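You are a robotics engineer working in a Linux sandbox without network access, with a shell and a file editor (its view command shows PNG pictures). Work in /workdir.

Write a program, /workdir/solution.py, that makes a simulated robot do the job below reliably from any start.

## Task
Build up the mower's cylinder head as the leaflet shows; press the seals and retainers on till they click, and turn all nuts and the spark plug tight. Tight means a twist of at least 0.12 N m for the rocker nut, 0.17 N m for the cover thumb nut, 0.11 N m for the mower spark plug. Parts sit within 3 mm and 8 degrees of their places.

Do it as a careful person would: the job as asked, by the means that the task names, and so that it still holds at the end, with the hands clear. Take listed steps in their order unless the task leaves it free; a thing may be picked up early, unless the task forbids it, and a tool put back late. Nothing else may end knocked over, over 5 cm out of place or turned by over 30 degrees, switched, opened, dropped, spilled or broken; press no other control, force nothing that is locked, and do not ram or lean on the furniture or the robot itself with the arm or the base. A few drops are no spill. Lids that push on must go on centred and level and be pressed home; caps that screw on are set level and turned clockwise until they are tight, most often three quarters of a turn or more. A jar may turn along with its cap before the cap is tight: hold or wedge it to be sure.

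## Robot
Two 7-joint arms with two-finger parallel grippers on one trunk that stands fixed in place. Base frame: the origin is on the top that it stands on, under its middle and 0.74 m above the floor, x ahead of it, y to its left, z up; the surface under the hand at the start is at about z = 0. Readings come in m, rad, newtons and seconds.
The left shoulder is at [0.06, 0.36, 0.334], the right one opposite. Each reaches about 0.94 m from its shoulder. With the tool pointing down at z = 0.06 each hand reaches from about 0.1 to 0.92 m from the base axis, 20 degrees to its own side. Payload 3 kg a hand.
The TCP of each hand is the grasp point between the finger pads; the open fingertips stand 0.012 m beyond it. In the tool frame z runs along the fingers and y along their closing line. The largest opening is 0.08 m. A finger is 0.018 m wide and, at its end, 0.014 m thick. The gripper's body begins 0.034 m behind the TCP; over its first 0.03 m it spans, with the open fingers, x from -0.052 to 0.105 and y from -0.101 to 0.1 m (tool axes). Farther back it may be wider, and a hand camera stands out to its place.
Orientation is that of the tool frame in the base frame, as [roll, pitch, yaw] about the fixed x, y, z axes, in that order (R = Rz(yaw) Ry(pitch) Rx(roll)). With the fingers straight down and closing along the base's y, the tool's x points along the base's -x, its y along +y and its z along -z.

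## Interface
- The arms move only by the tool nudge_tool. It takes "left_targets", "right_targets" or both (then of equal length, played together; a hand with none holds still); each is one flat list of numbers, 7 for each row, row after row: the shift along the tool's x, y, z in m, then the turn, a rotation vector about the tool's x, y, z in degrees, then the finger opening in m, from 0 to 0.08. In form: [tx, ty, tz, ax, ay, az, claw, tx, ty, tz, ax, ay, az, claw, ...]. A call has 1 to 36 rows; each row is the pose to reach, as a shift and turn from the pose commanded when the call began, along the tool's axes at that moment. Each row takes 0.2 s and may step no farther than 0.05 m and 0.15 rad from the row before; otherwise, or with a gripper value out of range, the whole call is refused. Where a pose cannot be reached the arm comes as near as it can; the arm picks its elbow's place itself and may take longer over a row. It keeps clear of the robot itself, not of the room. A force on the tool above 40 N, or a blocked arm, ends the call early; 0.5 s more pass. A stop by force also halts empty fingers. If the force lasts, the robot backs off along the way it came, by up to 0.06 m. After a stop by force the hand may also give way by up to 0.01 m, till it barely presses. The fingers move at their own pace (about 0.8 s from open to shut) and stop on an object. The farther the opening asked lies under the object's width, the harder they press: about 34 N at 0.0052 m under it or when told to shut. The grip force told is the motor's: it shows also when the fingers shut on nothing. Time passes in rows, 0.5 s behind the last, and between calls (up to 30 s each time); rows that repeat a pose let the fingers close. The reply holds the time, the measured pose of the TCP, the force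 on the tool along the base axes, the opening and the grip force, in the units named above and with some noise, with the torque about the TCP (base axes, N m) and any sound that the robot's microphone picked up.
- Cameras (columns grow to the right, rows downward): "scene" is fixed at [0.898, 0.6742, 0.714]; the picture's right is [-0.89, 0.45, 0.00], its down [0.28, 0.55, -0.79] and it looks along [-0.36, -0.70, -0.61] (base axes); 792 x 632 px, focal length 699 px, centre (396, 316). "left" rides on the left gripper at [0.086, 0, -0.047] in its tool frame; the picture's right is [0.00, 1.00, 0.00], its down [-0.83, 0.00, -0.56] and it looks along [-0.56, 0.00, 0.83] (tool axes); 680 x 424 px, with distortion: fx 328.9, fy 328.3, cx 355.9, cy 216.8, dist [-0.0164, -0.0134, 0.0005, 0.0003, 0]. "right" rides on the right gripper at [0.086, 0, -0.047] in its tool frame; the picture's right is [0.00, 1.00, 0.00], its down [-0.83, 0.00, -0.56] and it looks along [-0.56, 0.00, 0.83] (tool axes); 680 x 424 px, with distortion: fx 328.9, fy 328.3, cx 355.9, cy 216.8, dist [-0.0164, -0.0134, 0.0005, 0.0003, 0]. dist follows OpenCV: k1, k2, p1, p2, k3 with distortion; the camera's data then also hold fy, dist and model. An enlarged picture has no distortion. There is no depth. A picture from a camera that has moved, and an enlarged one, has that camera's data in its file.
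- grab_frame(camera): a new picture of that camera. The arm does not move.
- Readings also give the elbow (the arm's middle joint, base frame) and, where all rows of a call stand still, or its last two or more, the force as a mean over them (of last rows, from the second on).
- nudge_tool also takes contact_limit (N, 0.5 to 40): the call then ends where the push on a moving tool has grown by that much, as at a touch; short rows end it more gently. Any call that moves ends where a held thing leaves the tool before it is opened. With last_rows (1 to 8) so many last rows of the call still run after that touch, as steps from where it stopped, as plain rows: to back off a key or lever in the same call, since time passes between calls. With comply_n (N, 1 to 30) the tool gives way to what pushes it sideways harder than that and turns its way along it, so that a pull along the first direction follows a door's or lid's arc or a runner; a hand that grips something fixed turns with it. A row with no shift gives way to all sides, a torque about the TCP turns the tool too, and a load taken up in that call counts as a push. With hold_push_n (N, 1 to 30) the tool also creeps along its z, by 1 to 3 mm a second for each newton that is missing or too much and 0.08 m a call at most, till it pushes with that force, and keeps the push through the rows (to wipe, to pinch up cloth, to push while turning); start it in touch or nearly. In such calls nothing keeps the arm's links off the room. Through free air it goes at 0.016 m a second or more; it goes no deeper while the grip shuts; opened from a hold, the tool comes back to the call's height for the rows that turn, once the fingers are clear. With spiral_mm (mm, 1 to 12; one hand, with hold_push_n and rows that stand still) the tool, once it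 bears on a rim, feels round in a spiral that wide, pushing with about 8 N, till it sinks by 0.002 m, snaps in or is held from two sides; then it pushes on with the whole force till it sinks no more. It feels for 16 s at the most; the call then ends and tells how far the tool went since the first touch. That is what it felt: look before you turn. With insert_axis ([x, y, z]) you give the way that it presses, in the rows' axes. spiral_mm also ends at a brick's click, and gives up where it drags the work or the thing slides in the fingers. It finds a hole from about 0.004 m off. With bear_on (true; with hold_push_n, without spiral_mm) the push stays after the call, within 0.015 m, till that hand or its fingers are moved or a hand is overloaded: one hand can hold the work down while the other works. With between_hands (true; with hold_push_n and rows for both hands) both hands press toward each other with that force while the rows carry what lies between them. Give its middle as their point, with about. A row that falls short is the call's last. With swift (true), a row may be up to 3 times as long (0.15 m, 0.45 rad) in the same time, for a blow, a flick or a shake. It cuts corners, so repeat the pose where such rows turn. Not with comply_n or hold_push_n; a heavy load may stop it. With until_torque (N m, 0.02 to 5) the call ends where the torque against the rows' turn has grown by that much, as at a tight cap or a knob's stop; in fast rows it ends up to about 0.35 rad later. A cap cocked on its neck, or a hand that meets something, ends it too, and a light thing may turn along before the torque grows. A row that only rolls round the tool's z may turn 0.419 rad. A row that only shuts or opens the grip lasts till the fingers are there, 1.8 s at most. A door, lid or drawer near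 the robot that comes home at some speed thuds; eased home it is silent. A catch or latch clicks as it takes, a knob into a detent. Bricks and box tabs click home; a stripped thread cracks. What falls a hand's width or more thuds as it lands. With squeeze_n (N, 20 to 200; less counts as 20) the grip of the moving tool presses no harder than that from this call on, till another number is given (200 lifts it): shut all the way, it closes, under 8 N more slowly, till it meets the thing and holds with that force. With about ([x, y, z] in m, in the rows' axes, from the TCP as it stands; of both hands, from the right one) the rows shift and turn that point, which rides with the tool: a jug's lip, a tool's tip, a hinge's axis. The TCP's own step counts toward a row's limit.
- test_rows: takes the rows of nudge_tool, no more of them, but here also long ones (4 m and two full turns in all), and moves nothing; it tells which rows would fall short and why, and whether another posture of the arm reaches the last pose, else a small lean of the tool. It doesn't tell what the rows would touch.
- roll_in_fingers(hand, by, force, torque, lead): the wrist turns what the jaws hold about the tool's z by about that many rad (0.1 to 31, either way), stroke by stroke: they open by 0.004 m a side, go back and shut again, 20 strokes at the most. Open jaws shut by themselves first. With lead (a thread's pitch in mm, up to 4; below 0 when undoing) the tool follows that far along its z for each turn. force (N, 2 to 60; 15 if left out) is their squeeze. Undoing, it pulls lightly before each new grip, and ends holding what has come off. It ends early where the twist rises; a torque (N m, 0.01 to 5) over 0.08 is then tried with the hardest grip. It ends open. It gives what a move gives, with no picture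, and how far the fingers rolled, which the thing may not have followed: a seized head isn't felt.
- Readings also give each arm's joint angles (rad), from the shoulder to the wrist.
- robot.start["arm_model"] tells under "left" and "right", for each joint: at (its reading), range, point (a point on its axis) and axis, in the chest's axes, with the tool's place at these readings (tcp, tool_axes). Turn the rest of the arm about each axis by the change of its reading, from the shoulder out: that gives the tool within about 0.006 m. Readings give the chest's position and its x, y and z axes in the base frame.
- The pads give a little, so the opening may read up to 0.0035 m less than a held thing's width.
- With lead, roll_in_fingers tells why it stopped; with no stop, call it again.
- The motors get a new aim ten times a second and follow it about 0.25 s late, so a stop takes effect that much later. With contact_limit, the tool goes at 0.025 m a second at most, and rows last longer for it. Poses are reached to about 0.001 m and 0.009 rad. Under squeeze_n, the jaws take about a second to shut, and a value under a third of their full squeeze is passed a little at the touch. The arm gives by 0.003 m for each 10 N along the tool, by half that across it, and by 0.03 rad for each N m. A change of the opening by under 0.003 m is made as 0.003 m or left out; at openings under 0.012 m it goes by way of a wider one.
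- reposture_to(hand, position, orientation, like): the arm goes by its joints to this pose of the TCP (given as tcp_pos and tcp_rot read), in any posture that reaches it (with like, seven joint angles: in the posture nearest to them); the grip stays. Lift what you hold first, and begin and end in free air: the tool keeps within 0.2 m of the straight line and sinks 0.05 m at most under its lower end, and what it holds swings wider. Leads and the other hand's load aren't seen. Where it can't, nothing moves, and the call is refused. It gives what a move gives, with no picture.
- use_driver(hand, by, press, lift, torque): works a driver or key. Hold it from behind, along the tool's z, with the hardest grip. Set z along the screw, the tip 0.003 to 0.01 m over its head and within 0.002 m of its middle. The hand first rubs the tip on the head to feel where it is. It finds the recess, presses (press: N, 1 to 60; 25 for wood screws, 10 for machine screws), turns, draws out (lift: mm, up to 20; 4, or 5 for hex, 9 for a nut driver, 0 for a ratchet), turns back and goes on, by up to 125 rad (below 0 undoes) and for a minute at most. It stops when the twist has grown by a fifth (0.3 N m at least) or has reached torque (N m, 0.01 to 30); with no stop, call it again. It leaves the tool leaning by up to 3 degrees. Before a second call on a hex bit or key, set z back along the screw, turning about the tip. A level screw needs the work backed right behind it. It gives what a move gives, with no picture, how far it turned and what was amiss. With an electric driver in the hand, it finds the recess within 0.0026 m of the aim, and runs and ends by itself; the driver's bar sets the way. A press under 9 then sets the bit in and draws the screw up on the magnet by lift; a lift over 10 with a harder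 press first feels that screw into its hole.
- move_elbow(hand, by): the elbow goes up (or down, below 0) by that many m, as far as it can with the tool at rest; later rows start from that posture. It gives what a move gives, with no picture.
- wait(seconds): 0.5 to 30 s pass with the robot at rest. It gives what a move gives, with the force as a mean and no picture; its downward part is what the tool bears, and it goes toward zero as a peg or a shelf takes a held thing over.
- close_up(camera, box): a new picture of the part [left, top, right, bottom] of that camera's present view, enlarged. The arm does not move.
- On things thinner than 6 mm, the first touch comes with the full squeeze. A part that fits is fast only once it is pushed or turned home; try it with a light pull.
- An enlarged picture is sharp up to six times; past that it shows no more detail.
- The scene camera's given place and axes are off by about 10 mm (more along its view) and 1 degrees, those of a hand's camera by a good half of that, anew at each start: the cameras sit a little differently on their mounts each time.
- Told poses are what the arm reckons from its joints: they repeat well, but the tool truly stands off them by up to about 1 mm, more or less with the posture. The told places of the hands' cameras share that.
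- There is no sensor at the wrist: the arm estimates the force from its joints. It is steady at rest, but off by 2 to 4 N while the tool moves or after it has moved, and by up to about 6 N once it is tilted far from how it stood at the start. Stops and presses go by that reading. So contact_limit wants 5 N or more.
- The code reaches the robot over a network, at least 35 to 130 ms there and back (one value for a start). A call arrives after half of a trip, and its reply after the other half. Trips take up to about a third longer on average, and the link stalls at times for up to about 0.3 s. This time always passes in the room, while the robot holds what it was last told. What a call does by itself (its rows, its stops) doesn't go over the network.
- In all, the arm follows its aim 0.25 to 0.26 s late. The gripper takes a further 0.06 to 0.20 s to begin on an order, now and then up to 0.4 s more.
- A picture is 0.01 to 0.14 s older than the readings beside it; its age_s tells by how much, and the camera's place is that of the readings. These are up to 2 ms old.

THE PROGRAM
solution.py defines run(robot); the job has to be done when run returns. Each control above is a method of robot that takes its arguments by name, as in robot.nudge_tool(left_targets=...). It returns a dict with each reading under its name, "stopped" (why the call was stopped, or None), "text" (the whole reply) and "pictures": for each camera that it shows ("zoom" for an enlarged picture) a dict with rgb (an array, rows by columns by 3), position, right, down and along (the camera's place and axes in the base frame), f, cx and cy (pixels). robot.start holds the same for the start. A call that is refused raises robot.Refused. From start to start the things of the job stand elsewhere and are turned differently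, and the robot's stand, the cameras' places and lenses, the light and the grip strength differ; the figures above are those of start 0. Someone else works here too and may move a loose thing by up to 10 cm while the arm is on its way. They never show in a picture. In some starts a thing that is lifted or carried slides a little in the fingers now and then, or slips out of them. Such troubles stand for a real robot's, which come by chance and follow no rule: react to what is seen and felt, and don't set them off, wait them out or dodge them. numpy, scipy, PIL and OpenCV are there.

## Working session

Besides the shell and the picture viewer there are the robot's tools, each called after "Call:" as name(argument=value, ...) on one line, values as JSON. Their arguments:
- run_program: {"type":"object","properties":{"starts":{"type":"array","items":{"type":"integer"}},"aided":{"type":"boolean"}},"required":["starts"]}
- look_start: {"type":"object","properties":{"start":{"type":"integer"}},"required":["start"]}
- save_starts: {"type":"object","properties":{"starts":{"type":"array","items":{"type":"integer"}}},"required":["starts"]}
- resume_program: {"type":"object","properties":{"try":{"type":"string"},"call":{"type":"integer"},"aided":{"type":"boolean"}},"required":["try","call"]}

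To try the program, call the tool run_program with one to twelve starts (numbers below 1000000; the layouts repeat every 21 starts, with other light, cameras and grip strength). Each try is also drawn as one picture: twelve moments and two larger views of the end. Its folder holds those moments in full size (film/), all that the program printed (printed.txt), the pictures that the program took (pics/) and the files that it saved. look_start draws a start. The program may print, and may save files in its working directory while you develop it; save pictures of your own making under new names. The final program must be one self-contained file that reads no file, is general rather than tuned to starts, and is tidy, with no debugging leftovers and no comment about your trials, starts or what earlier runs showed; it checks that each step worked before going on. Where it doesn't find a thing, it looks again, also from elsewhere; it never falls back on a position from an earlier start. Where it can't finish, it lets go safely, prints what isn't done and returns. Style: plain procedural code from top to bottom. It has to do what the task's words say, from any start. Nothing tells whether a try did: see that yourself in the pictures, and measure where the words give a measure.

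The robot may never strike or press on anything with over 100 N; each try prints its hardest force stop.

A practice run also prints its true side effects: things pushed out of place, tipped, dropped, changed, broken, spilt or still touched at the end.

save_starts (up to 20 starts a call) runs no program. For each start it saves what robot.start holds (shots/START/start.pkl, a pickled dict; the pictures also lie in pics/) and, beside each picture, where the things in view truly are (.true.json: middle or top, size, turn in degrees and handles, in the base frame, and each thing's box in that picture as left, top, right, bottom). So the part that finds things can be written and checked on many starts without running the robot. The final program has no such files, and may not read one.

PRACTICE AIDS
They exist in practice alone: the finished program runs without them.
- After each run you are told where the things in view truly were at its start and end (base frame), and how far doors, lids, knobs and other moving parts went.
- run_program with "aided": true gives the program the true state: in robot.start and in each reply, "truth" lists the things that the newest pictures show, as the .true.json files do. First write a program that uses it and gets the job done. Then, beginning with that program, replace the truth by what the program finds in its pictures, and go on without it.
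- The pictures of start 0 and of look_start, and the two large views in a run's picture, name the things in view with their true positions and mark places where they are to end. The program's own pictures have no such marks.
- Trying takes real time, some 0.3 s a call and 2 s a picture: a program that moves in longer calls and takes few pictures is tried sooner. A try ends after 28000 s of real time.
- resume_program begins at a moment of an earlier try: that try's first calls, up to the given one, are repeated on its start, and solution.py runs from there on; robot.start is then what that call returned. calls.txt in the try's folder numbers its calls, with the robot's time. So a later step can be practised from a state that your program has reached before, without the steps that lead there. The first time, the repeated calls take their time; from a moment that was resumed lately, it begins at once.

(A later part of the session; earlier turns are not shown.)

```bash
cd /workdir; cat src/d_survey.py src/e_fallen.py
```

```text
# ---------------------------------------------------------------- finding things

# How things look from above: colour, the height of their foot over the table, the turns to try.
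LOOKS = {
    'head': ('grey', DECK, range(-40, 41, 5)),
    'cover': ('neutral', 0, range(-90, 90, 10)),
    'gasket': ('warm', 16, range(-90, 90, 10)),
    'rack': ('warm', 0, range(-90, 90, 10)),
    'plate': ('warm', 0, range(-90, 90, 15)),
    'rocker': ('red', 0, range(-180, 180, 15)),
    'spring': ('blue', 0, [0]),
    'retainer': ('warm', 0, [0]),
    'thumb nut': ('neutral', 0, [0]),
    'rocker nut': ('neutral', 0, [0]),
    'seal': ('green', 0, [0]),
}
ROUND = ('spring', 'retainer', 'thumb nut', 'rocker nut', 'seal')
SOCKETS = [('pushrod', -49.5, 8), ('pushrod', -8.7, 8), ('plug', 44.3, 26)]  # along the rack, and foot height


def begin(robot):
    state.clear()
    state.update(robot.start, robot=robot, things=[], fitted=[], fixed=[], head={}, sockets=set(SOCKETS),
                 homes={}, fallen=set(), lost=None, load=None, clicked=False, table_tint={})
    state['lens'] = {hand: robot.start['pictures'][hand] for hand in HANDS}
    state['opening'] = {hand: min(80, width(hand)) for hand in HANDS}
    state['told mount'] = {hand: inv(tcp(hand)) @ camera_pose(state['lens'][hand]) for hand in HANDS}
    state['mount'] = dict(state['told mount'])


def aim(hand, target, distance, yaw, tilt):
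    """The tool pose from which the camera looks at a point."""
    turned = tool(yaw=yaw, tilt=tilt)
    return pose(*(target - apply(turned @ state['mount'][hand], [0, 0, distance]))) @ turned


def look_down(hand, x, y, height, tilt=28):
    """Brings the camera over a spot, or as near to it as the arm reaches."""
    turned = tool(tilt=tilt)
    goal = pose(*([x, y, height] - place_of(turned @ state['mount'][hand]))) @ turned
    outward = (place_of(goal) - shoulder(hand))[:2]
    for _ in range(40):
        if stretch(hand, goal) > 660 or not reachable(hand, goal):
            goal = pose(*((-10 if stretch(hand, goal) > 500 else 10) * outward / norm(outward))) @ goal
    travel(hand, goal, 80, height=min(230, goal[2, 3]))
    raise_elbow(hand)


def table_height(hand):
    return state['head'][hand][2, 3] - DECK if hand in state['head'] else 0.0


def tints(shot):
    """Red against green, green against blue and brightness of each pixel, less those of the table."""
    red, green, blue = np.moveaxis(np.log(shot['smooth'] + 4), 2, 0)
    tint = np.dstack([red - green, green - blue, (red + green + blue) / 3])
    if shot['wide']:
        pixels = project(shot, np.mgrid[330:680:6, -480:480:6, 0:1].reshape(3, -1).T).round().astype(int)
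        pixels = pixels[(pixels >= 0).all(1) & (pixels < tint.shape[1::-1]).all(1)]
        if len(pixels) > 300:
            state['table_tint'][shot['hand']] = np.median(tint[pixels[:, 1], pixels[:, 0]], 0)
    return tint - state['table_tint'][shot['hand']].astype(np.float32)


def colour_of(kind):
    return LOOKS[kind][0] if kind in LOOKS else 'warm' if kind == 'board' else 'neutral'


def coloured(shot, colour):
    """How surely each pixel is of a colour, from 0 to 1."""
    if colour in shot:
        return shot[colour]
    tint = shot['tint'] = shot['tint'] if 'tint' in shot else tints(shot)
    hue, spread, least, most = {'blue': (-127, 30, 0.4, 9), 'green': (160, 30, 0.25, 9), 'red': (0, 25, 0.3, 9),
                                'warm': (78, 30, 0.15, 9)}.get(colour, (-135, 35, 0.09, 0.4))
    strength = np.hypot(tint[..., 0], tint[..., 1])
    sure = np.abs(wrap(np.degrees(np.arctan2(tint[..., 1], tint[..., 0])) - hue)) < spread
    if colour == 'grey':
        sure &= tint[..., 2] > -0.2
    shot[colour] = (sure * (strength < most) * np.clip(2 * strength / least - 1.5, 0, 1)).astype(np.float32)
    return shot[colour]


def stencil(kind, turn, cell):
    """A filter that answers to a thing's upper face in its colour with another colour round it."""
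    points = apply(pose(yaw=turn), at_height(SHAPES[kind][0]['points'], 0))[:, :2] / cell
    half = int(np.abs(points).max() + 9 / cell) + 2
    face = np.zeros((2 * half + 1,) * 2, np.uint8)
    cv2.fillConvexPoly(face, ((points[:, ::-1] + half) * 16).round().astype(np.int32), 1, shift=4)
    away = cv2.distanceTransform(1 - face, cv2.DIST_L2, 3) * cell
    band = (away > 2.5) & (away < 8)
    return (face / face.sum() - band / band.sum()).astype(np.float32)


def candidates(shot, kind, reach):
    """Poses under the camera at which a picture has a patch like the thing, the best first."""
    colour, foot, turns = LOOKS[kind]
    foot += table_height(shot['hand'])
    face = SHAPES[kind][0]
    size = np.abs(face['points']).max()
    cell = 1.0 if size < 20 else 2.0 if size < 50 else 3.0
    steps = np.arange(-reach - size, reach + size, cell)
    xs, ys = place_of(eye_of(shot))[:2, None] + steps
    height = foot + (face['top'] if face['top'] - face['bottom'] < 20 else 0.7 * face['top'])
    spots = np.stack(np.meshgrid(xs, ys, [height], indexing='ij'), -1)[:, :, 0]
    patch = cv2.remap(coloured(shot, colour), project(shot, spots).astype(np.float32), None, cv2.INTER_LINEAR)
    answers = np.array([cv2.filter2D(patch, -1, stencil(kind, turn, cell)) for turn in turns])
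    score, found = answers.max(0), []
    while score.max() > 0.3 and len(found) < 12:
        i, j = np.unravel_index(score.argmax(), score.shape)
        if np.hypot(steps[i], steps[j]) < reach:
            found.append(pose(xs[i], ys[j], foot, turns[answers[:, i, j].argmax()]))
        cv2.circle(score, (int(j), int(i)), int(1.2 * size / cell), 0, -1)
    return found


def silhouette(shot, pieces, frame):
    """The pixels that some slabs of a thing cover."""
    mask = np.zeros(shot['rgb'].shape[:2], np.uint8)
    for piece in pieces:
        rims = np.vstack([at_height(piece['points'], piece[z]) for z in ('top', 'bottom')])
        pixels = np.clip(project(shot, apply(frame, rims)), -2000, 2000)
        cv2.fillConvexPoly(mask, cv2.convexHull((pixels * 16).astype(np.int32)), 1, shift=4)
    return mask


def colour_scores(shot, colours, kind, frame, span, pieces=None):
    """How well colours fill a thing, or its first pieces, and stay out of a band round it, for each shift."""
    span = int(span)
    body = silhouette(shot, solids(SHAPES[kind])[:pieces], frame)
    away = cv2.distanceTransform(1 - silhouette(shot, solids(SHAPES[kind]), frame), cv2.DIST_L2, 3)
    band = np.abs(away / pixel_scale(shot, frame) - 4) < 3
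    if not body.any() or not band.any():
        return np.zeros((2 * span + 1,) * 2)
    u, v, wide, high = cv2.boundingRect(band.astype(np.uint8) | body)
    kernel = (body / body.sum() - band / band.sum()).astype(np.float32)[v:v + high, u:u + wide]
    mask = np.pad(np.max([coloured(shot, colour) for colour in colours], 0), span)
    return cv2.matchTemplate(mask[v:v + high + 2 * span, u:u + wide + 2 * span], kernel, cv2.TM_CCORR)


def centre_on_colour(shot, kind, frame, search):
    shift, likeness = peak(colour_scores(shot, [colour_of(kind)], kind, frame, search * pixel_scale(shot, frame), 1))
    return shifted(shot, frame, shift), likeness


def in_view(shot, frame, things, itself=None):
    """Whether a picture has a free view of a small thing at a pose."""
    points = apply(frame, at_height(box(-9, 9, -9, 9), 14))
    pixels, eye = project(shot, points), place_of(eye_of(shot))
    blockers = [(fingers(shot['opening']), shot['tool'])]
    blockers += [(SHAPES[thing['kind']], thing['pose']) for thing in things if thing is not itself]
    return ((pixels > 12).all() and (pixels < np.array(shot['rgb'].shape[1::-1]) - 12).all()
            and not any(hidden(points, eye, shape, where).sum() > 1 for shape, where in blockers))


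def fixtures(hand):
    """The head with what is fitted to it, and the other things that stay where they are."""
    head = state['head'][hand]
    return ([dict(kind='head', pose=head)] + state['fixed']
            + [dict(kind=kind, pose=head @ seat) for kind, seat in state['fitted']])


def obstacles(hand, *apart):
    return [thing for thing in fixtures(hand) + state['things'] if not any(thing is other for other in apart)]


def distance(one, other):
    return norm(place_of(one['pose'])[:2] - place_of(other['pose'])[:2])


def room(frame, things):
    """How far the middle of a thing's foot is from other things."""
    return clearance(place_of(frame)[None] + [0, 0, 2], things)


def recognise(shot, kind, guess, others):
    """The thing that a picture from above shows near a guess, with a measure of how sure that is."""
    turns = range(-12, 13, 4) if len(LOOKS[kind][2]) > 1 else [0]
    search = max(18, np.abs(SHAPES[kind][0]['points']).max() / 2)
    frame, likeness = max((centre_on_colour(shot, kind, guess @ pose(yaw=turn), search) for turn in turns),
                          key=lambda entry: entry[1])
    frame, match = fit([shot], kind, frame, (1.5, 1.5, 0, 0, 0, 3 * (len(turns) > 1)), others=others)
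    if kind == 'rack':
        plug = pose(0, *SOCKETS[-1][1:])
        frame = max((frame, frame @ pose(yaw=180)), key=lambda rack: np.sum(
            (1 - coloured(shot, 'warm')) * silhouette(shot, SHAPES['plug'][:1], rack @ plug)))
    return dict(kind=kind, pose=frame, sure=likeness * match)


def belongings(thing):
    """What goes with a thing: the rack's load and the gasket's board."""
    if thing['kind'] == 'rack':
        return [dict(kind=socket[0], pose=thing['pose'] @ pose(0, *socket[1:]), socket=socket)
                for socket in sorted(state['sockets'])]
    if thing['kind'] == 'gasket':
        return [dict(kind='board', pose=raised(thing['pose'], -LOOKS['gasket'][1]))]
    return []


def scan(shots):
    """Renews the list of standing things wherever the pictures look down on the table."""
    fixed = fixtures(shots[0]['hand'])
    things, pool = [thing for thing in state['things'] if thing.get('stray')], []
    for thing in (thing for thing in state['things'] if thing['kind'] in LOOKS and not thing.get('stray')):
        views = [shot for shot in shots if in_view(shot, thing['pose'], fixed + state['things'], thing)]
        faces = [coloured(shot, LOOKS[thing['kind']][0])[silhouette(shot, SHAPES[thing['kind']][:1], thing['pose']) > 0]
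                 for shot in views]
        if not views or max(face.mean() for face in faces) > 0.3:
            pool.append(dict(thing, sure=min(thing['sure'], 0.5)))
    for kinds in (('cover', 'gasket', 'rack'), ('plate', 'rocker'), ROUND):
        known = fixed + things
        rivals = [thing for thing in pool if thing['kind'] in kinds]
        for shot in shots:
            for kind in (kind for kind in kinds if kind in state['wanted'] or kind == 'rack'):
                for guess in candidates(shot, kind, 0.62 * eye_of(shot)[2, 3]):
                    if guess[0, 3] < 720 and in_view(shot, guess, known) and room(guess, known) > 0:
                        rivals.append(recognise(shot, kind, guess, known))
        for thing in sorted(rivals, key=lambda rival: -rival['sure']):
            if thing['sure'] > 0.33 and room(thing['pose'], fixed + things) > 5:
                things += [thing] + belongings(thing)
    state['things'] = things
    note('scan', ' '.join('%s(%.0f,%.0f)' % (t['kind'], *t['pose'][:2, 3]) for t in things))  #dev


def find_head():
    """Looks down from high up until the head is seen. Gives its pose and that picture."""
    for x, y in ((430, 0), (480, 150), (480, -100)):
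        look_down('left', x, y, 500, 32)
        shot = picture('left')
        fits = [fit([shot], 'head', guess, (8, 8, 8, 0, 0, 4), 8) for guess in candidates(shot, 'head', 260)[:2]]
        head, match = max(fits, key=lambda entry: entry[1], default=(None, 0))
        note('head', match)  #dev
        if match > 0.55:
            return raised(head, DECK - head[2, 3]), shot
    raise Trouble('the cylinder head is not to be seen')


def calibrate(hand, head):
    """Views the head from all round, to learn where it is for this arm and how the camera sits."""
    marks = apply(head, np.vstack([at_height(HEXAGON, 0) * 1.25, [(110, 0, -25)], at_height(box(-30, 0, -30, 30), 50)]))
    shots = []
    for reach, yaw, tilt in ((260, 0, 34), (185, 0, 0), (190, 45, 10), (185, -50, 3), (230, -100, 20), (185, -150, 5)):
        travel(hand, aim(hand, place_of(head) + [10, 0, 0], reach, yaw * SIDE[hand], tilt), 80, height=200)
        act('wait', seconds=0.5)
        shots.append(picture(hand, marks))
    for search in (15, 3):
        head, match = fit(shots, 'head', head, (10, 10, 5, 0, 0, 3), search, mount_spread=(5, 5, 5, 0.7, 0.7, 0.7))
    note('calibrated', hand, head[:3, 3], yaw_of(head), match)  #dev
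    if match < 0.6:
        state['mount'][hand] = state['told mount'][hand]
        return False
    state['head'][hand] = head
    return True


def find_leaflet(shot):
    """The leaflet stands behind the head, leaning back."""
    foot = state['head']['left'] @ pose(-120, 0, -DECK)
    foot[1, 3] = 0
    frame = best_yaw(shot, 'leaflet', foot @ pose(pitch=63), range(-16, 17, 2), 90)
    frame = fit([shot], 'leaflet', frame, (40, 40, 0, 0, 0, 0), 90, pivot=foot)[0]
    frame = fit([shot], 'leaflet', frame, (5, 5, 0, 0, 2, 2), pivot=pose(*place_of(frame), yaw_of(frame)))[0]
    note('leaflet', frame[:3, 3], yaw_of(frame), fit([shot], 'leaflet', frame, (0.1, 0, 0, 0, 0, 0))[1])  #dev
    return dict(kind='leaflet', pose=frame)


def overview(hand, shift=0):
    """Pictures of one arm's half of the table."""
    use(hand)
    shots = []
    for x, y in ((380, 290), (540, 230)):
        look_down(hand, x + abs(shift) / 2, state['head'][hand][1, 3] + (y + shift) * SIDE[hand], 440)
        shots.append(picture(hand))
    return shots


def survey():
    """Measures the head with both arms and lists the things on the table."""
    use('left')
    head, first = find_head()
    shots = []
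    for hand in ('right', 'left'):
        use(hand)
        if not any(calibrate(hand, head) for _ in range(2)):
            raise Trouble('the head could not be measured with the %s camera' % hand)
        shots += overview(hand)
    state['fixed'].append(find_leaflet(first))
    scan(shots)
# ---------------------------------------------------------------- parts that have fallen

# rolls: the turns about its x axis at which a part may come to rest. hold: the height on it at which
# it is taken to stand it up again. tips: the lean from which it falls over. also: a second colour.
FALLS = {
    'seal': dict(rolls=(0, 90, 180), hold=6, tips=50, also='neutral'),
    'spring': dict(rolls=(0, 90), hold=19, tips=39),
    'retainer': dict(rolls=(0, 90, 180), hold=7, tips=75),
    'plate': dict(rolls=(0, 155), hold=1.4, tips=85),
    'pushrod': dict(rolls=(90, 78), hold=80, tips=0),
    'rocker': dict(rolls=(0, 90, -90, 180), hold=10.5, tips=35),
    'rocker nut': dict(rolls=(0, 90, 180), hold=9, tips=40),
    'thumb nut': dict(rolls=(0, 85, 180), hold=26, tips=25, also='warm'),
    'plug': dict(rolls=(90,), hold=50, tips=0),
}
LARGE = ('gasket', 'cover')  # these look the same after half a turn
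OTHER_END = {'spring': pose(z=30, roll=180), 'pushrod': pose(z=94, roll=180)}  # alike at both ends
TABLE = slab(box(-215, 275, -585, 585), 0.1, -1, 0, flat=True)  # measured from the head

# Spots on the large parts, by the colour that they show.
FLANGE = at_height(np.vstack([contour(HEXAGON, 6)[0][::4], [(x, 53 * s) for x in (-30, 0, 30) for s in BOTH]]), 3)
MARKS = {'gasket': {'warm': FLANGE},
         'cover': {'neutral': np.vstack([FLANGE[::2], at_height(box(-42, 42, -40, 40) * 2, [40] * 4 + [70] * 4)]),
                   'warm': at_height(box(-5, 5, -5, 5), 96)}}


def toppled(thing):
    return thing['pose'][2, 2] < 0.85 and thing['kind'] not in LARGE


def colours_of(kind):
    return {colour_of(kind), FALLS[kind].get('also', colour_of(kind))}


def resting(kind, frame):
    """A part turned as in a pose, with its middle over the origin and its lowest point level with it."""
    points = apply(frame, SKINS[kind])
    return pose(*-(points.min(0) + points.max(0))[:2] / 2, -points[:, 2].min()) @ frame


def bare_faces(shot, things):
    """For each pixel the height of the flat face that it should show, or nan at and near all else."""
    pieces = [(piece, thing['pose']) for thing in things for piece in SHAPES[thing['kind']]]
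    pieces.sort(key=lambda entry: entry[1][2, 3] + entry[0]['top'])
    heights = np.full(shot['rgb'].shape[:2], np.nan)
    border = np.ones((9, 9), np.uint8)
    for piece, frame in [(TABLE, raised(state['head'][shot['hand']], -DECK))] + pieces:
        face = dict(piece, bottom=piece['top'])
        heights[cv2.dilate(silhouette(shot, [face if 'bottom' not in piece else piece], frame), border) > 0] = np.nan
        if piece.get('flat'):
            heights[cv2.erode(silhouette(shot, [face], frame), border) > 0] = frame[2, 3] + piece['top']
    heights[cv2.dilate(silhouette(shot, fingers(shot['opening']), shot['tool']), border, iterations=3) > 0] = np.nan
    return heights


def strays(shot, kind, things):
    """Spots where a picture has something on a face that should be bare, each with its promise."""
    heights = bare_faces(shot, things)
    edges = (np.abs(edge_field(shot)) > 0.62) & ~np.isnan(heights)
    colour = cv2.dilate(coloured(shot, colour_of(kind)), np.ones((3, 3)))
    count, labels = cv2.connectedComponents(cv2.dilate(edges.astype(np.uint8), np.ones((5, 5))))
    lens = np.array([[shot['f'], 0, shot['cx']], [0, shot['fy'], shot['cy']], [0, 0, 1]])
    eye, found = eye_of(shot), []
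    for label in range(1, count):
        patch = edges & (labels == label)
        if patch.sum() > 20:
            pixel = np.argwhere(patch).mean(0)[None, None, ::-1] + 0.5
            ray = eye[:3, :3] @ [*cv2.undistortPoints(pixel, lens, np.array(shot['dist'])).ravel(), 1]
            floor = np.median(heights[patch])
            spot = place_of(eye) + ray * (floor + 7 - eye[2, 3]) / ray[2] - [0, 0, 7]
            found.append(((colour[patch].mean() + 0.2) * min(patch.sum(), 100), spot))
    return found


def attitudes(shot, kind, spot, search):
    """For each way that a part may lie, the poses near a spot that best suit a picture from above."""
    guesses = []
    for roll in FALLS[kind]['rolls']:
        lying = resting(kind, pose(roll=roll))
        step = 360 if kind in ROUND and roll % 180 == 0 else 4 if kind == 'pushrod' else 10
        rated = []
        for yaw in range(0, 360, step):
            frame = pose(*spot, yaw) @ lying
            points, along, weights = outline(shot, kind, frame)
            span = search * pixel_scale(shot, frame)
            shift, score = peak(edge_scores(shot, *drawn(shot, frame, points, along), weights, span)
                                + colour_scores(shot, colours_of(kind), kind, frame, span))
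            rated.append((score, yaw, shifted(shot, frame, shift)))
        for _ in range(2):
            if rated:
                _, yaw, frame = max(rated, key=lambda entry: entry[:2])
                guesses.append(frame)
                rated = [entry for entry in rated if abs(wrap(entry[1] - yaw)) > 40]
    return guesses


def coverage(evidence, blur, turns, places):
    """How well the marks of a part lie on their colours, for each of many poses."""
    total = 0
    for shot, marks, signs, scale in evidence:
        pixels = project(shot, np.einsum('nij,kj->nki', turns.as_matrix(), marks) + places[:, None])
        soft = cv2.GaussianBlur(signs, (0, 0), blur * scale)
        total += cv2.remap(soft, pixels.astype(np.float32), None, cv2.INTER_LINEAR).mean(1) * len(marks) ** 0.5
    return total


def leanings(shots, kind, spot):
    """The poses near a spot, at any lean and height, in which a large part best explains the pictures."""
    evidence = []
    for shot, (colour, marks) in product(shots, MARKS[kind].items()):
        lookalikes = [thing for thing in obstacles(shot['hand'])
                      if thing['kind'] != kind and (colour_of(thing['kind']) == 'warm') == (colour == 'warm')]
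        signs = coloured(shot, colour) * np.where(bare_faces(shot, lookalikes) < spot[2] + 3, 1, 0.35)
        evidence.append((shot, marks, signs, pixel_scale(shot, pose(*spot))))
    dice = np.random.default_rng(0)
    turns = Rotation.from_euler('zxz', dice.uniform([0, 0, 0], [180, 70, 360], (30000, 3)), degrees=True)
    places = spot + dice.uniform([-170, -170, 0], [170, 170, 150], (30000, 3))
    best = np.argsort(-coverage(evidence, 12, turns, places))[:150]
    for step in np.geomspace(16, 1, 16):
        changes = dice.normal(0, step, (150 * 30, 6)) * (np.arange(150 * 30) % 30 > 0)[:, None]
        turns = Rotation.from_rotvec(changes[:, 3:] * 0.7, degrees=True) * turns[best.repeat(30)]
        places = places[best.repeat(30)] + changes[:, :3]
        places[:, 2] = np.maximum(places[:, 2], spot[2] - (turns.as_matrix()[:, 2] @ FLANGE.T).min(1))
        scores = coverage(evidence, 1 + step / 2, turns, places)
        best = scores.reshape(150, 30).argmax(1) + 30 * np.arange(150)
    guesses = []
    for index in sorted(best, key=lambda index: -scores[index]):
        frame = small([*places[index], *turns[index].as_rotvec(degrees=True)])
        if not any(alike(frame, other @ pose(yaw=yaw), 8, 8) for other in guesses for yaw in (0, 180)):
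            guesses.append(frame)
    return guesses[:10]


def side_views(hand, spot, reach):
    """Two tool poses from which the camera has a slanting view of a spot, a free one if possible."""
    options, views = [], []
    for view in (aim(hand, spot, reach, yaw, 0) for yaw in range(-180, 180, 20)):
        eye = place_of(view @ state['mount'][hand])
        blocked = any(hidden(spot[None] + [0, 0, 8], eye, SHAPES[t['kind']], t['pose'])[0] for t in fixtures(hand))
        if reachable(hand, view) and clearance(apply(view, PALM), obstacles(hand)) > 25:
            options.append((abs(wrist_roll(hand, view)) + 360 * blocked, view))
    for _, view in sorted(options, key=lambda option: option[0]):
        if all(abs(wrap(yaw_of(view) - yaw_of(other))) > 70 for other in views):
            views.append(view)
    return views[:2]


def rate(shots, kind, guess, floor):
    """Fits one way that a part may lie. It scores by the length of edge and the colour that bear it out."""
    leeway = 1 if kind in ROUND and abs(guess[2, 2]) > 0.9 else 6
    spread = (3, 3, 3, 5, 5, 5) if kind in LARGE else (2, 2, 0.3 * leeway, leeway, leeway / 3, 6 * (leeway > 1))
    others = [thing for thing in obstacles(shots[0]['hand']) if thing['kind'] != kind]
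    frame, match = fit(shots, kind, guess, spread, 2, middle_of(kind, guess), others)
    if kind in LARGE and angle_between(frame, pose()) < 2:
        frame = pose(*place_of(frame), yaw_of(frame))
    length = sum(outline(shot, kind, frame, others)[2].sum() for shot in shots)
    face = silhouette(shots[0], SHAPES[kind][:1], frame) > 0
    colour = (coloured(shots[0], colour_of(kind)) * face).sum() / (face.sum() + 1)
    afloat = apply(frame, SKINS[kind])[:, 2].min() - floor
    merit = match + 0.5 * min(colour, 0.7) - 0.8 - 0.05 * np.clip(abs(afloat) - 1.2, 0, 3)
    if kind in LARGE:
        merit = match - 0.7 - 60 / (length + 1)
    note('  rate', angle_between(frame, pose()), match, colour, afloat, length, merit * length)  #dev
    return merit * length, dict(kind=kind, pose=raised(frame, -min(afloat, 1)), shot=shots[0], spread=spread,
                                floor=floor + afloat * (afloat > 2.5), stray=True)


def examine(hand, kind, spot):
    """Finds out from three sides how a part lies at a spot. Gives it, or None if it is not there."""
    size = norm(SKINS[kind] - SKINS[kind].mean(0), axis=1).max()
    search, reach = 10 + 0.4 * size, 330
    if kind in LARGE:
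        search, reach, spot = size, 430, np.array([*spot[:2], table_height(hand)])
    region = spot + np.vstack([at_height(box(-1, 1, -1, 1), z) for z in (0, 0.4)]) * (size + search)
    use(hand)
    look_down(hand, *spot[:2], reach)
    shots = [picture(hand, region)]
    for view in side_views(hand, spot, reach):
        travel(hand, view, 80, view[2, 3])
        shots.append(picture(hand, region))
    for shot in shots: seen('examine', shot, kind, pose(*spot), 0, obstacles(hand), pose(*spot), [state['robot'].truth(kind, True)] if shot is shots[0] else '')  #dev
    guesses = leanings(shots, kind, spot) if kind in LARGE else attitudes(shots[0], kind, spot, search)
    rated = [rate(shots, kind, guess, spot[2]) for guess in guesses]
    score, best = max(rated, key=lambda entry: entry[0])
    note('examined', kind, score, place_of(middle_of(kind, best['pose'])), angle_between(best['pose'], pose()))  #dev
    return best if score > 0 else None


def search_for(kind, shots, known):
    """Examines what the pictures show besides the known things, until it proves to be a fallen part."""
    spots = [entry for shot in shots for entry in strays(shot, kind, fixtures(shot['hand']) + known)]
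    for shot in shots: seen('search', shot, kind, pose(), 0, fixtures(shot['hand']) + known, pose(), len(spots))  #dev
    tried = []
    for _, spot in sorted(spots, key=lambda entry: -entry[0]):
        if len(tried) < 4 and all(norm(spot - other) > 25 for other in tried):
            tried.append(spot)
            thing = examine(hand_at(spot), kind, spot)
            if thing:
                state['things'] = [other for other in state['things']
                                   if other['kind'] not in PARTS or distance(other, thing) > 12] + [thing]
                return True
    return False
```

```bash
cd /workdir; cat src/f_fetch.py
```

```text
# ---------------------------------------------------------------- taking parts

# grip: height of the TCP over the part's foot. width: what the jaws read on it. The others are heights
# of the foot over the deck: where it can first touch, where the hand gets it, and where it belongs.
PARTS = {
    'seal': dict(grip=14, width=13.6, entry=44, rest=8, seat=6),
    'spring': dict(grip=30, width=23.6, entry=44, rest=2, seat=0),
    'retainer': dict(grip=14.5, width=23.3, entry=44, rest=28.5, seat=27),
    'plate': dict(grip=22, width=5.2, entry=61, rest=9.5, seat=0),
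    'pushrod': dict(grip=87, width=5.3, entry=3, rest=-49.5, seat=-50.5),
    'rocker': dict(grip=14, width=20.6, entry=61, rest=39, seat=39),
    'rocker nut': dict(grip=14, width=16.7, entry=61, rest=60, seat=54),
    'gasket': dict(grip=12.5, width=10.9, entry=20, rest=23, seat=0),
    'cover': dict(grip=93, width=25.2, entry=69, rest=4, seat=4),
    'thumb nut': dict(grip=32, width=21.5, entry=17, rest=15, seat=8),
    'plug': dict(grip=48, width=12, entry=-24.6, rest=-29.3, seat=-35.3),
}
TURNED = ('plate', 'rocker', 'gasket', 'cover')  # parts whose turn about the vertical matters
PLUG_TILT = 35  # the hand leans away from the cover while it holds the plug
# For the gasket: the tool's lean, the height of the fingertips over its foot, and a cost.
GASKET_HOLDS = [(11, -5.3, 0), (0, 0.5, 14), (5, -0.1, 17), (12, -1, 20), (22, -2.5, 20), (0, -6, 2), (35, -5, 8)]
TILTS = {'pushrod': (0, 10, 20, 30, 40), 'cover': (0, 8, 16, 24), 'plug': (PLUG_TILT, PLUG_TILT + 8)}


def gasket_grips(awkward):
    """Grips across a long side. For the fingertips to reach under it, the hand must lean off the rocker nuts."""
    found = []
    for strip, s, (lean, tips, cost) in product(BOTH, BOTH, GASKET_HOLDS[:None if awkward else 5]):
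        for along, tilt in product((0, 5, -5, 14, -14, 28, -28), (0, 20, -20, 40, -40)) if awkward else [(0, 0)]:
            if awkward or strip == s or lean == 0:
                grip = tool(54 * strip, along, tips, 90 * s, lean=-lean * strip * s) @ pose(pitch=tilt) @ pose(z=-TIP)
                found.append((grip, cost + 2 * (strip != s) + abs(along) / 8 + abs(tilt) / 10))
    return found


def grips(kind, awkward):
    """Tool poses in a part's frame, each with a cost. Awkward ones only serve to move it aside."""
    height = PARTS[kind]['grip']
    yaws = (0, 180) if kind in ('plate', 'rocker') else range(-180, 180, 10)
    if kind == 'gasket':
        return gasket_grips(awkward)
    if awkward:
        return [(tool(z=max(height, 16) - 7 + rise, yaw=yaw, tilt=tilt) @ pose(aside, 0, -7),
                 abs(tilt) / 8 + abs(aside) + rise)
                for yaw in yaws for tilt in (0, 15, -15, 30, -30, 45) for aside in (0, 4, -4) for rise in (0, 2, 4)]
    if kind == 'plate':
        return [(tool(4, 0, height, yaw), 0) for yaw in yaws]  # off the middle, to pass the posts
    tilts = TILTS.get(kind, (0,))
    return [(tool(z=height, yaw=yaw, tilt=tilt), (tilt - tilts[0]) / 5 + (kind == 'cover') * abs(abs(yaw) - 90) / 20)
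            for yaw in yaws for tilt in tilts]


def tilt_when_upright(held):
    """The tool's tilt at which a part that lies so in its frame would stand upright."""
    return np.degrees(np.arctan2(held[0, 2], -held[2, 2]))


def can_right(kind, grip):
    """Whether the jaws' line is an axis about which a part can be turned back onto its foot."""
    return abs(grip[2, 1]) < 0.2 and (kind not in TURNED or abs(grip[0, 1]) > 0.97)


def righting_grips(thing, awkward):
    """Tool poses in a toppled part's frame, each with a cost. The good ones can turn it a quarter turn."""
    kind, frame = thing['kind'], thing['pose']
    inverted = frame[2, 2] < -0.7
    heading = yaw_of(middle_of(kind, frame)) + 90 if inverted else np.degrees(np.arctan2(frame[1, 2], frame[0, 2]))
    turns = range(0, 360, 15 if awkward or inverted and kind in ROUND else 180)
    found = []
    for end in (pose(), OTHER_END[kind]) if kind in OTHER_END else (pose(),):
        point = apply(frame @ end, [0, 0, FALLS[kind]['hold']])
        over = max(2.0, point[2] - thing['floor'] - 0.7)
        for tilt in (-28, -16, 0, 15, 30, 42, 50):
            sine, cosine = abs(np.sin(np.radians(tilt))), np.cos(np.radians(tilt))
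            deep = np.clip((over - 9 * sine) / cosine, min(3, over / (sine + cosine)), 8)
            aside = np.sign(tilt) * max(0, 9 - (over - deep * cosine) / max(sine, 0.01))
            for turn in turns:
                grip = inv(frame) @ tool(*point, heading + turn, tilt) @ pose(aside, 0, deep - TIP)
                upright = tilt_when_upright(inv(grip) @ end)
                needed = wrap(upright - 90 * np.sign(upright) * inverted)
                short = abs(needed - np.clip(needed, -28, 52))
                if not can_right(kind, grip):
                    short = 50 + abs(tilt) / 4 + abs((turn + 45) % 90 - 45)
                if awkward or short < 24:
                    found.append((grip @ pose(y=span_between(kind, grip).mean()), short / 2))
    return found


def span_between(kind, grip):
    """Where along the jaws' line a part begins and ends between the pads."""
    points = apply(inv(grip), SKINS[kind])
    between = points[(np.abs(points[:, 0]) < 12) & (points[:, 2] < TIP + 3), 1]
    return np.array([between.min(), between.max()])


def width_in(thing, grip):
    """What the jaws should read on a thing."""
    return np.ptp(span_between(thing['kind'], grip)) - 1 if toppled(thing) else PARTS[thing['kind']]['width']


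def gripper_points(frame, opening):
    return apply(frame, np.vstack([skin(fingers(opening)), PALM]))


def gripper_room(hand, frame, opening, things, floor=0.0):
    """How far the open gripper and the wrist stay from things; nothing if they would be on the floor."""
    points = np.vstack([gripper_points(frame, opening), wrist_points(hand, frame)])
    points[:, 2] = np.where(points[:, 2] > floor + 0.3, np.maximum(points[:, 2], floor + 4), points[:, 2])
    return clearance(points, things) if points[:, 2].min() > min(floor, 0) + 0.3 else 0.0


def plan_grip(hand, thing, awkward=False, apart=()):
    """The best way to take a thing: the tool's pose in its frame and the opening, or None."""
    kind, frame = thing['kind'], thing['pose']
    floor = thing.get('floor', min(0, frame[2, 3]))
    others = [other for other in obstacles(hand, thing, *apart)
              if distance(other, thing) < 320 or other['kind'] == 'leaflet']
    options = [(cost + abs(wrist_roll(hand, frame @ grip)) / 60, grip)
               for grip, cost in (righting_grips(thing, awkward) if toppled(thing) else grips(kind, awkward))
               if angle_between(frame @ grip, tool()) < 55 and reachable(hand, frame @ grip)
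               and width_in(thing, grip) < 71]
    best, least = None, np.inf
    for cost, grip in sorted(options, key=lambda option: option[0]):
        for margin, extra in ((13, 0), (7, 3)):
            if cost + extra < least:
                opening = min(80, width_in(thing, grip) + margin)
                gap = gripper_room(hand, frame @ grip, opening, others, floor)
                if gap > (1.5 if awkward else 2.5) and cost + extra + max(0, 9 - gap) < least:
                    best, least = (grip, opening), cost + extra + max(0, 9 - gap)
    return best


def within_reach(hand, thing, spare=0):
    return stretch(hand, tool(*place_of(thing['pose']) + [0, 0, PARTS[thing['kind']]['grip']])) < 690 - spare


def forget(thing):
    state['things'] = [other for other in state['things'] if other is not thing]
    state['sockets'].discard(thing.get('socket'))


def lose(kind, frame):
    """Takes note that a part has gone astray near a pose."""
    state['lost'] = (kind, place_of(frame))
    state['fallen'].add(kind)


def look_again(hand, thing):
    """Examines a thing that may not be standing as it did at first."""
    forget(thing)
    spot = place_of(middle_of(thing['kind'], thing['pose']))
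    thing = examine(hand, thing['kind'], np.array([*spot[:2], thing.get('floor', table_height(hand))]))
    state['things'] += [thing] if thing else []
    return thing


def look_at(hand, thing):
    """Looks at a thing from straight above. Gives it with its exact pose, or None if it is not there."""
    kind = thing['kind']
    if thing.get('stray'):
        return look_again(hand, thing)
    use(hand)
    look_down(hand, *place_of(thing['pose'])[:2] + [35 * ('socket' in thing), 0], 330)
    scan([picture(hand)])
    near = [other for other in state['things'] if other['kind'] == kind and distance(other, thing) < 30]
    if not near:
        return None
    thing = min(near, key=lambda other: distance(other, thing))
    shot = picture(hand, around(kind, thing['pose'], 12))
    spread = (2, 2, 0.3, *[1.5 * ('socket' in thing)] * 2, 8 if kind == 'plug' else 3 * (kind in TURNED))
    fits = [fit([shot], kind, thing['pose'] @ pose(yaw=turn), spread, 6, others=obstacles(hand, thing))
            for turn in {'plate': (0, 180), 'rocker': (0, 180), 'plug': (0, 15, 30, 45)}.get(kind, (0,))]
    frame, match = max(fits, key=lambda entry: entry[1])
    seen('above', shot, kind, frame, match, obstacles(hand, thing), thing['pose'], [f[1] for f in fits])  #dev
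    if 'socket' not in thing and (match < (0.85 if state['fallen'] else 0.38) or kind in state['fallen']):
        return look_again(hand, thing)
    if match < 0.5 and 'socket' in thing:
        forget(thing)
        return None
    thing.update(pose=frame, shot=shot, spread=spread)
    return thing


def carrying_height(kind):
    """A height of the TCP at which a part clears the head and all that is on it."""
    covered = any(fitted == 'cover' for fitted, _ in state['fitted'])
    load, hang = state['load'], PARTS[kind]['grip']
    if load:
        hang = max(hang, -(apply(load['held'], SKINS[load['kind']]) @ tcp(load['hand'])[2, :3]).min())
    return DECK + (101 if covered else 69) + hang + 18


def gripping(hand, kind):
    return state['opening'][hand] == 0 and abs(width(hand) - (state['load'] or PARTS[kind])['width']) < 2.6


def check_grip(hand, kind):
    if not gripping(hand, kind):
        raise Trouble('the %s is not in the hand' % kind)


def drawn_back(goal, way):
    """A tool pose some way before a grip: as nearly over it as it can be with the part between the jaws."""
    upward = [0, 0, 1] - goal[2, 1] * goal[:3, 1]
    return pose(*(way * upward / norm(upward))) @ goal


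def close_on(hand, thing, goal):
    """Lowers the open fingers round a part and shuts them. It is then the load."""
    kind, grip = thing['kind'], inv(thing['pose']) @ goal
    move(hand, drawn_back(goal, 28))
    if feel(hand, goal, 8) and feel(hand, goal, 8) and not alike(tcp(hand), goal, 2, 2):
        raise Trouble('something is in the way of the %s' % kind)
    settle(hand, goal)
    if not alike(tcp(hand), goal, 2.5, 2):
        raise Trouble('the hand does not get down to the %s' % kind)
    jaws(hand, 0)
    note('shut', kind, width(hand), state[hand + '_grasp_force'], place_of(inv(goal) @ tcp(hand)))  #dev
    forget(thing)
    if (width(hand) < 3) if toppled(thing) else abs(width(hand) - PARTS[kind]['width']) > 2.6:
        lose(kind, thing['pose'])
        raise Trouble('the fingers did not close on the %s' % kind)
    held = inv(tcp(hand)) @ thing['pose']
    held[1, 3] = inv(grip)[1, 3]
    if kind in OTHER_END and grip[2, 3] < OTHER_END[kind][2, 3] / 2:
        held = held @ OTHER_END[kind]
    state['load'] = dict(kind=kind, hand=hand, held=held, origin=thing,
                         width=width(hand) if toppled(thing) else PARTS[kind]['width'])


def take(hand, thing, grip, opening):
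    """Takes a thing that was just looked at and lifts it."""
    kind, frame, others = thing['kind'], thing['pose'], obstacles(hand, thing)
    travel(hand, drawn_back(frame @ grip, 50), opening, carrying_height('thumb nut'))
    shot = picture(hand, around(kind, frame, 10))
    if 'shot' in thing and not toppled(thing) and (in_view(shot, frame, others) or 'socket' in thing):
        there, match = fit([shot], kind, frame, thing['spread'], 4, others=others)
        seen('before', shot, kind, there, match, others, frame)  #dev
        if match < 0.35 or norm(place_of(there) - place_of(frame)) > (6 if 'socket' in thing else 4):
            if 'socket' in thing:
                forget(thing)
            raise Trouble('the %s is no longer where it was' % kind)
        if not thing.get('stray'):
            spread = np.add(thing['spread'], [0, 0, 1, 0, 0, 0])
            frame = thing['pose'] = fit([thing['shot'], shot], kind, frame, spread, 2, others=others)[0]
    if 'socket' in thing:
        state['homes'][kind] = thing
    close_on(hand, thing, frame @ grip)
    state['fixed'] += [other for other in state['things'] if other['kind'] == 'board' and kind == 'gasket']
    move(hand, raised(tcp(hand), 45), step=15)
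    check_grip(hand, kind)
    if not toppled(thing):
        look_in_hand()


def look_in_hand():
    """Looks how the load lies in the fingers, and takes note if it has moved in them."""
    kind, hand, held = (state['load'][key] for key in ('kind', 'hand', 'held'))
    check_grip(hand, kind)
    shot = picture(hand, around(kind, tcp(hand) @ held, 12))
    pivot, guess, others = shot['tool'] @ pose(z=6), shot['tool'] @ held, fixtures(hand)
    spread = np.array([0.5, 0.5, 1, 0.5, 1.5, 1.5 * (kind in TURNED or kind == 'plug')])
    starts = [raised(guess, -drop) for drop in (0, 3, 6, 9, 12)]
    starts += [pivot @ pose(roll=roll) @ inv(pivot) @ guess for roll in (5, -5, 10, -10) if kind == 'gasket']
    fits = [fit([shot], kind, start, spread, 2.5 if kind == 'pushrod' else 1.5, pivot, others) for start in starts]
    if max(match for _, match in fits) < 0.6:
        starts = [pivot @ pose(pitch=pitch) @ inv(pivot) @ guess for pitch in (0, 8, -8, 16, -16)]
        fits += [fit([shot], kind, start, spread * [3, 1, 4, 2, 2, 1], 8, pivot, others) for start in starts]
    frame, match = max(fits, key=lambda entry: (entry[1] + 0.06 * (entry is fits[0])
                                                - 0.003 * angle_between(entry[0], guess)))
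    seen('in hand', shot, kind, frame, match, others, guess, turn_of(inv(guess) @ frame))  #dev
    if match < 0.3:
        raise Trouble('the %s does not lie in the hand as it should' % kind)
    if kind == 'pushrod' or not alike(frame, guess, 2.2 if kind in ('spring', 'plug') else 1.3, 2.5):
        state['load']['held'] = inv(shot['tool']) @ frame


def stance():
    """The load over the origin, as upright as the hand gets it near the table, and how it will settle."""
    kind, held, origin = (state['load'][key] for key in ('kind', 'held', 'origin'))
    if not toppled(origin):
        frame = pose(yaw=-yaw_of(inv(held)))
        return raised(frame, max(0, 0.3 - gripper_points(frame @ inv(held), 30)[:, 2].min())), frame
    if not can_right(kind, inv(held)):
        return [resting(kind, pose(yaw=-yaw_of(origin['pose'] @ inv(held))) @ origin['pose'])] * 2
    upright = tilt_when_upright(held)
    wanted = upright - 90 * np.sign(upright) * (kind in state['homes'])
    for tilt in np.linspace(np.clip(wanted, -45, 72), np.clip(wanted, -24, 46), 10):
        frame = resting(kind, tool(tilt=tilt) @ held)
        drop = max(0, 1.5 - gripper_points(frame @ inv(held), 40)[:, 2].min())
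        if drop < 7:
            break
    settled = upright - 90 * np.sign(upright - tilt) * (abs(upright - tilt) > FALLS[kind]['tips'])
    return raised(frame, drop), resting(kind, tool(tilt=settled) @ held)


def free_place(next_hand, blocked):
    """Where on the table to let go of the load, with room to take it again, and the thing it is then."""
    kind, hand, held = (state['load'][key] for key in ('kind', 'hand', 'held'))
    things, body, here = obstacles(hand), SKINS[kind], dict(pose=tcp(hand) @ held)
    loosed, settled = stance()
    spots = np.mgrid[380:606:25, -475:476:25].reshape(2, -1).T + [0, state['head'][hand][1, 3]]
    for x, y in sorted(spots, key=lambda spot: norm(spot - place_of(here['pose'])[:2])):
        for turn in (0, 45, -45, 90, -90, 135, -135, 180):
            place = pose(x, y, table_height(hand), yaw_of(tcp(hand)) + turn)
            thing = dict(kind=kind, pose=place @ settled, floor=place[2, 3], stray=True)
            goal = place @ loosed @ inv(held)
            if (blocked and distance(thing, blocked) < distance(here, blocked) + 45
                    or not within_reach(next_hand, thing, 20)
                    or clearance(apply(thing['pose'], body), things) < (30 if toppled(thing) else 25)):
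                break
            if (reachable(hand, goal) and gripper_room(hand, raised(goal, 2), state['load']['width'] + 16, things) > 12
                    and plan_grip(next_hand, thing)):
                return place @ loosed, thing
    raise Trouble('there is no free place for the %s' % kind)


def socket_place():
    """The load's pose in its socket, turned so that the hand has room, or None if it can't get it there."""
    kind, hand, held = (state['load'][key] for key in ('kind', 'hand', 'held'))
    if kind not in state['homes'] or not -53 < tilt_when_upright(held) < 77 or abs(held[1, 2]) > 0.2:
        return None
    foot, things = place_of(state['homes'][kind]['pose']), obstacles(hand)
    things = [thing for thing in things if thing.get('socket') != state['homes'][kind]['socket']]
    best, most = None, -np.inf
    for yaw in range(0, 360, 15):
        goal = pose(*foot, yaw) @ inv(held)
        gap = gripper_room(hand, goal, state['load']['width'] + 13, things) if reachable(hand, goal) else 0
        merit = min(gap, 12) - abs(wrist_roll(hand, goal)) / 30
        if gap > 1.5 and merit > most:
            best, most = pose(*foot, yaw), merit
    return best


def put_down(next_hand, blocked=None):
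    """Stands the load back in its socket, or on the table away from the thing that it blocked."""
    kind, hand, held = (state['load'][key] for key in ('kind', 'hand', 'held'))
    frame = socket_place()
    frame, thing = free_place(next_hand, blocked) if frame is None else (frame, state['homes'][kind])
    note('put down', kind, place_of(frame), angle_between(frame, pose()), tilt_when_upright(held), yaw_of(frame @ inv(held)))  #dev
    travel(hand, raised(frame, 38 if 'socket' in thing else 14) @ inv(held), height=carrying_height(kind) + 25)
    check_grip(hand, kind)
    if 'socket' in thing:
        lower(frame)
        state['sockets'].add(thing['socket'])
    else:
        feel(hand, raised(frame, -1) @ inv(held))
    release(13)
    state['offered'] = False
    move(hand, raised(tcp(hand), 60))
    state['things'] = [other for other in state['things'] if other.get('socket', 0) != thing.get('socket')] + [thing]


def lower(goal):
    """Lowers the load to a pose, feeling for the hole where it catches. Tells whether it got there."""
    kind, hand, held = (state['load'][key] for key in ('kind', 'hand', 'held'))
    for action in ('feel', 'feel', 'spiral', 'feel', 'spiral', 'feel'):
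        if action == 'feel':
            feel(hand, raised(tcp(hand), goal[2, 3] - 2 - (tcp(hand) @ held)[2, 3]))
        else:
            play_rows(hand, [[0] * 7] * 3, hold_push_n=8, spiral_mm=3, insert_axis=(-tcp(hand)[2, :3]).tolist())
        miss = place_of(tcp(hand) @ held) - place_of(goal)
        note('lowered', action, miss, state[hand + '_ft_force'])  #dev
        check_grip(hand, kind)
        if miss[2] < (3.3 if action == 'spiral' else 2.2):
            return True
        if norm(miss[:2]) > 2.8:
            break
    return False


def release(margin):
    load, state['load'] = state['load'], None
    jaws(load['hand'], min(80, load['width'] + margin))


def movers(thing, hand):
    """The parts that it helps to move if a hand can't take a thing well, the best first."""
    near = [other for other in state['things']
            if other is not thing and other['kind'] in PARTS and distance(other, thing) < 260]
    near.sort(key=lambda other: distance(other, thing))
    yield from (other for other in near if plan_grip(hand, thing, apart=[other]))
    yield thing
    yield from (other for other in near if plan_grip(hand, thing, True, [other]))


def make_room(thing, next_hand):
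    """Moves a part to where a hand can take it well, or else a part that is in its way."""
    for mover in (mover for mover in movers(thing, next_hand) if 'socket' not in mover):
        for hand in sorted(HANDS, key=lambda hand: -SIDE[hand] * mover['pose'][1, 3]):
            if plan_grip(hand, mover, True):
                note('make room', mover['kind'], hand)  #dev
                goal = (next_hand, None) if mover is thing else (hand, thing)
                mover = look_at(hand, mover)
                plan = mover and plan_grip(hand, mover, True)
                if plan:
                    take(hand, mover, *plan)
                    put_down(*goal)
                return
    raise Trouble('there is no way to get hold of the %s' % thing['kind'])


def find_lost():
    """Looks for a lost part in its socket, where it was seen last, and then all over the table."""
    (kind, spot), state['lost'] = state['lost'], None
    home, hand = state['homes'].get(kind), hand_at(spot)
    if home:
        state['sockets'].add(home['socket'])
        if look_at(hand_at(place_of(home['pose'])), home):
            return
        state['things'] = [thing for thing in state['things'] if thing.get('socket') != home['socket']]
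        state['sockets'].discard(home['socket'])
    if kind in LARGE and look_again(hand, dict(kind=kind, pose=pose(*spot))):
        return
    use(hand)
    look_down(hand, *spot[:2], 440)
    if not search_for(kind, [picture(hand)], state['things']):
        search_for(kind, overview(hand) + overview(other_hand(hand)), state['things'])


def look_everywhere(hand, kind, shift):
    """Looks all over the table for a kind of part, standing or not."""
    shots = overview(other_hand(hand), shift) + overview(hand, shift)
    scan(shots)
    if not any(thing['kind'] == kind for thing in state['things']):
        search_for(kind, shots, [thing for thing in state['things'] if thing['kind'] not in ROUND or shift == 0])


def fetch(hand, kind):
    """Finds a part of a kind and takes it upright."""
    if state['lost']:
        find_lost()
    shifts = [0, -130, 130]
    for _ in range(14):
        known = [thing for thing in state['things'] if thing['kind'] == kind]
        if not known and not shifts:
            break
        if not known:
            look_everywhere(hand, kind, shifts.pop(0))
            continue
        known.sort(key=lambda thing: (not thing.get('stray'), plan_grip(hand, thing) is None,
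                                      -SIDE[hand] * thing['pose'][1, 3]))
        thing = look_at(hand, known[0]) if within_reach(hand, known[0]) else known[0]
        if thing is None:
            continue
        plan = within_reach(hand, thing) and 'shot' in thing and plan_grip(hand, thing)
        if not plan:
            make_room(thing, hand)
            continue
        note('plan', kind, yaw_of(thing['pose'] @ plan[0]), angle_between(tool(), thing['pose'] @ plan[0]), plan[1])  #dev
        take(hand, thing, *plan)
        if not toppled(thing):
            return
        put_down(hand)
    state['sockets'] |= {socket for socket in SOCKETS if socket[0] == kind}
    raise Missing('no %s is to be found' % kind)
```

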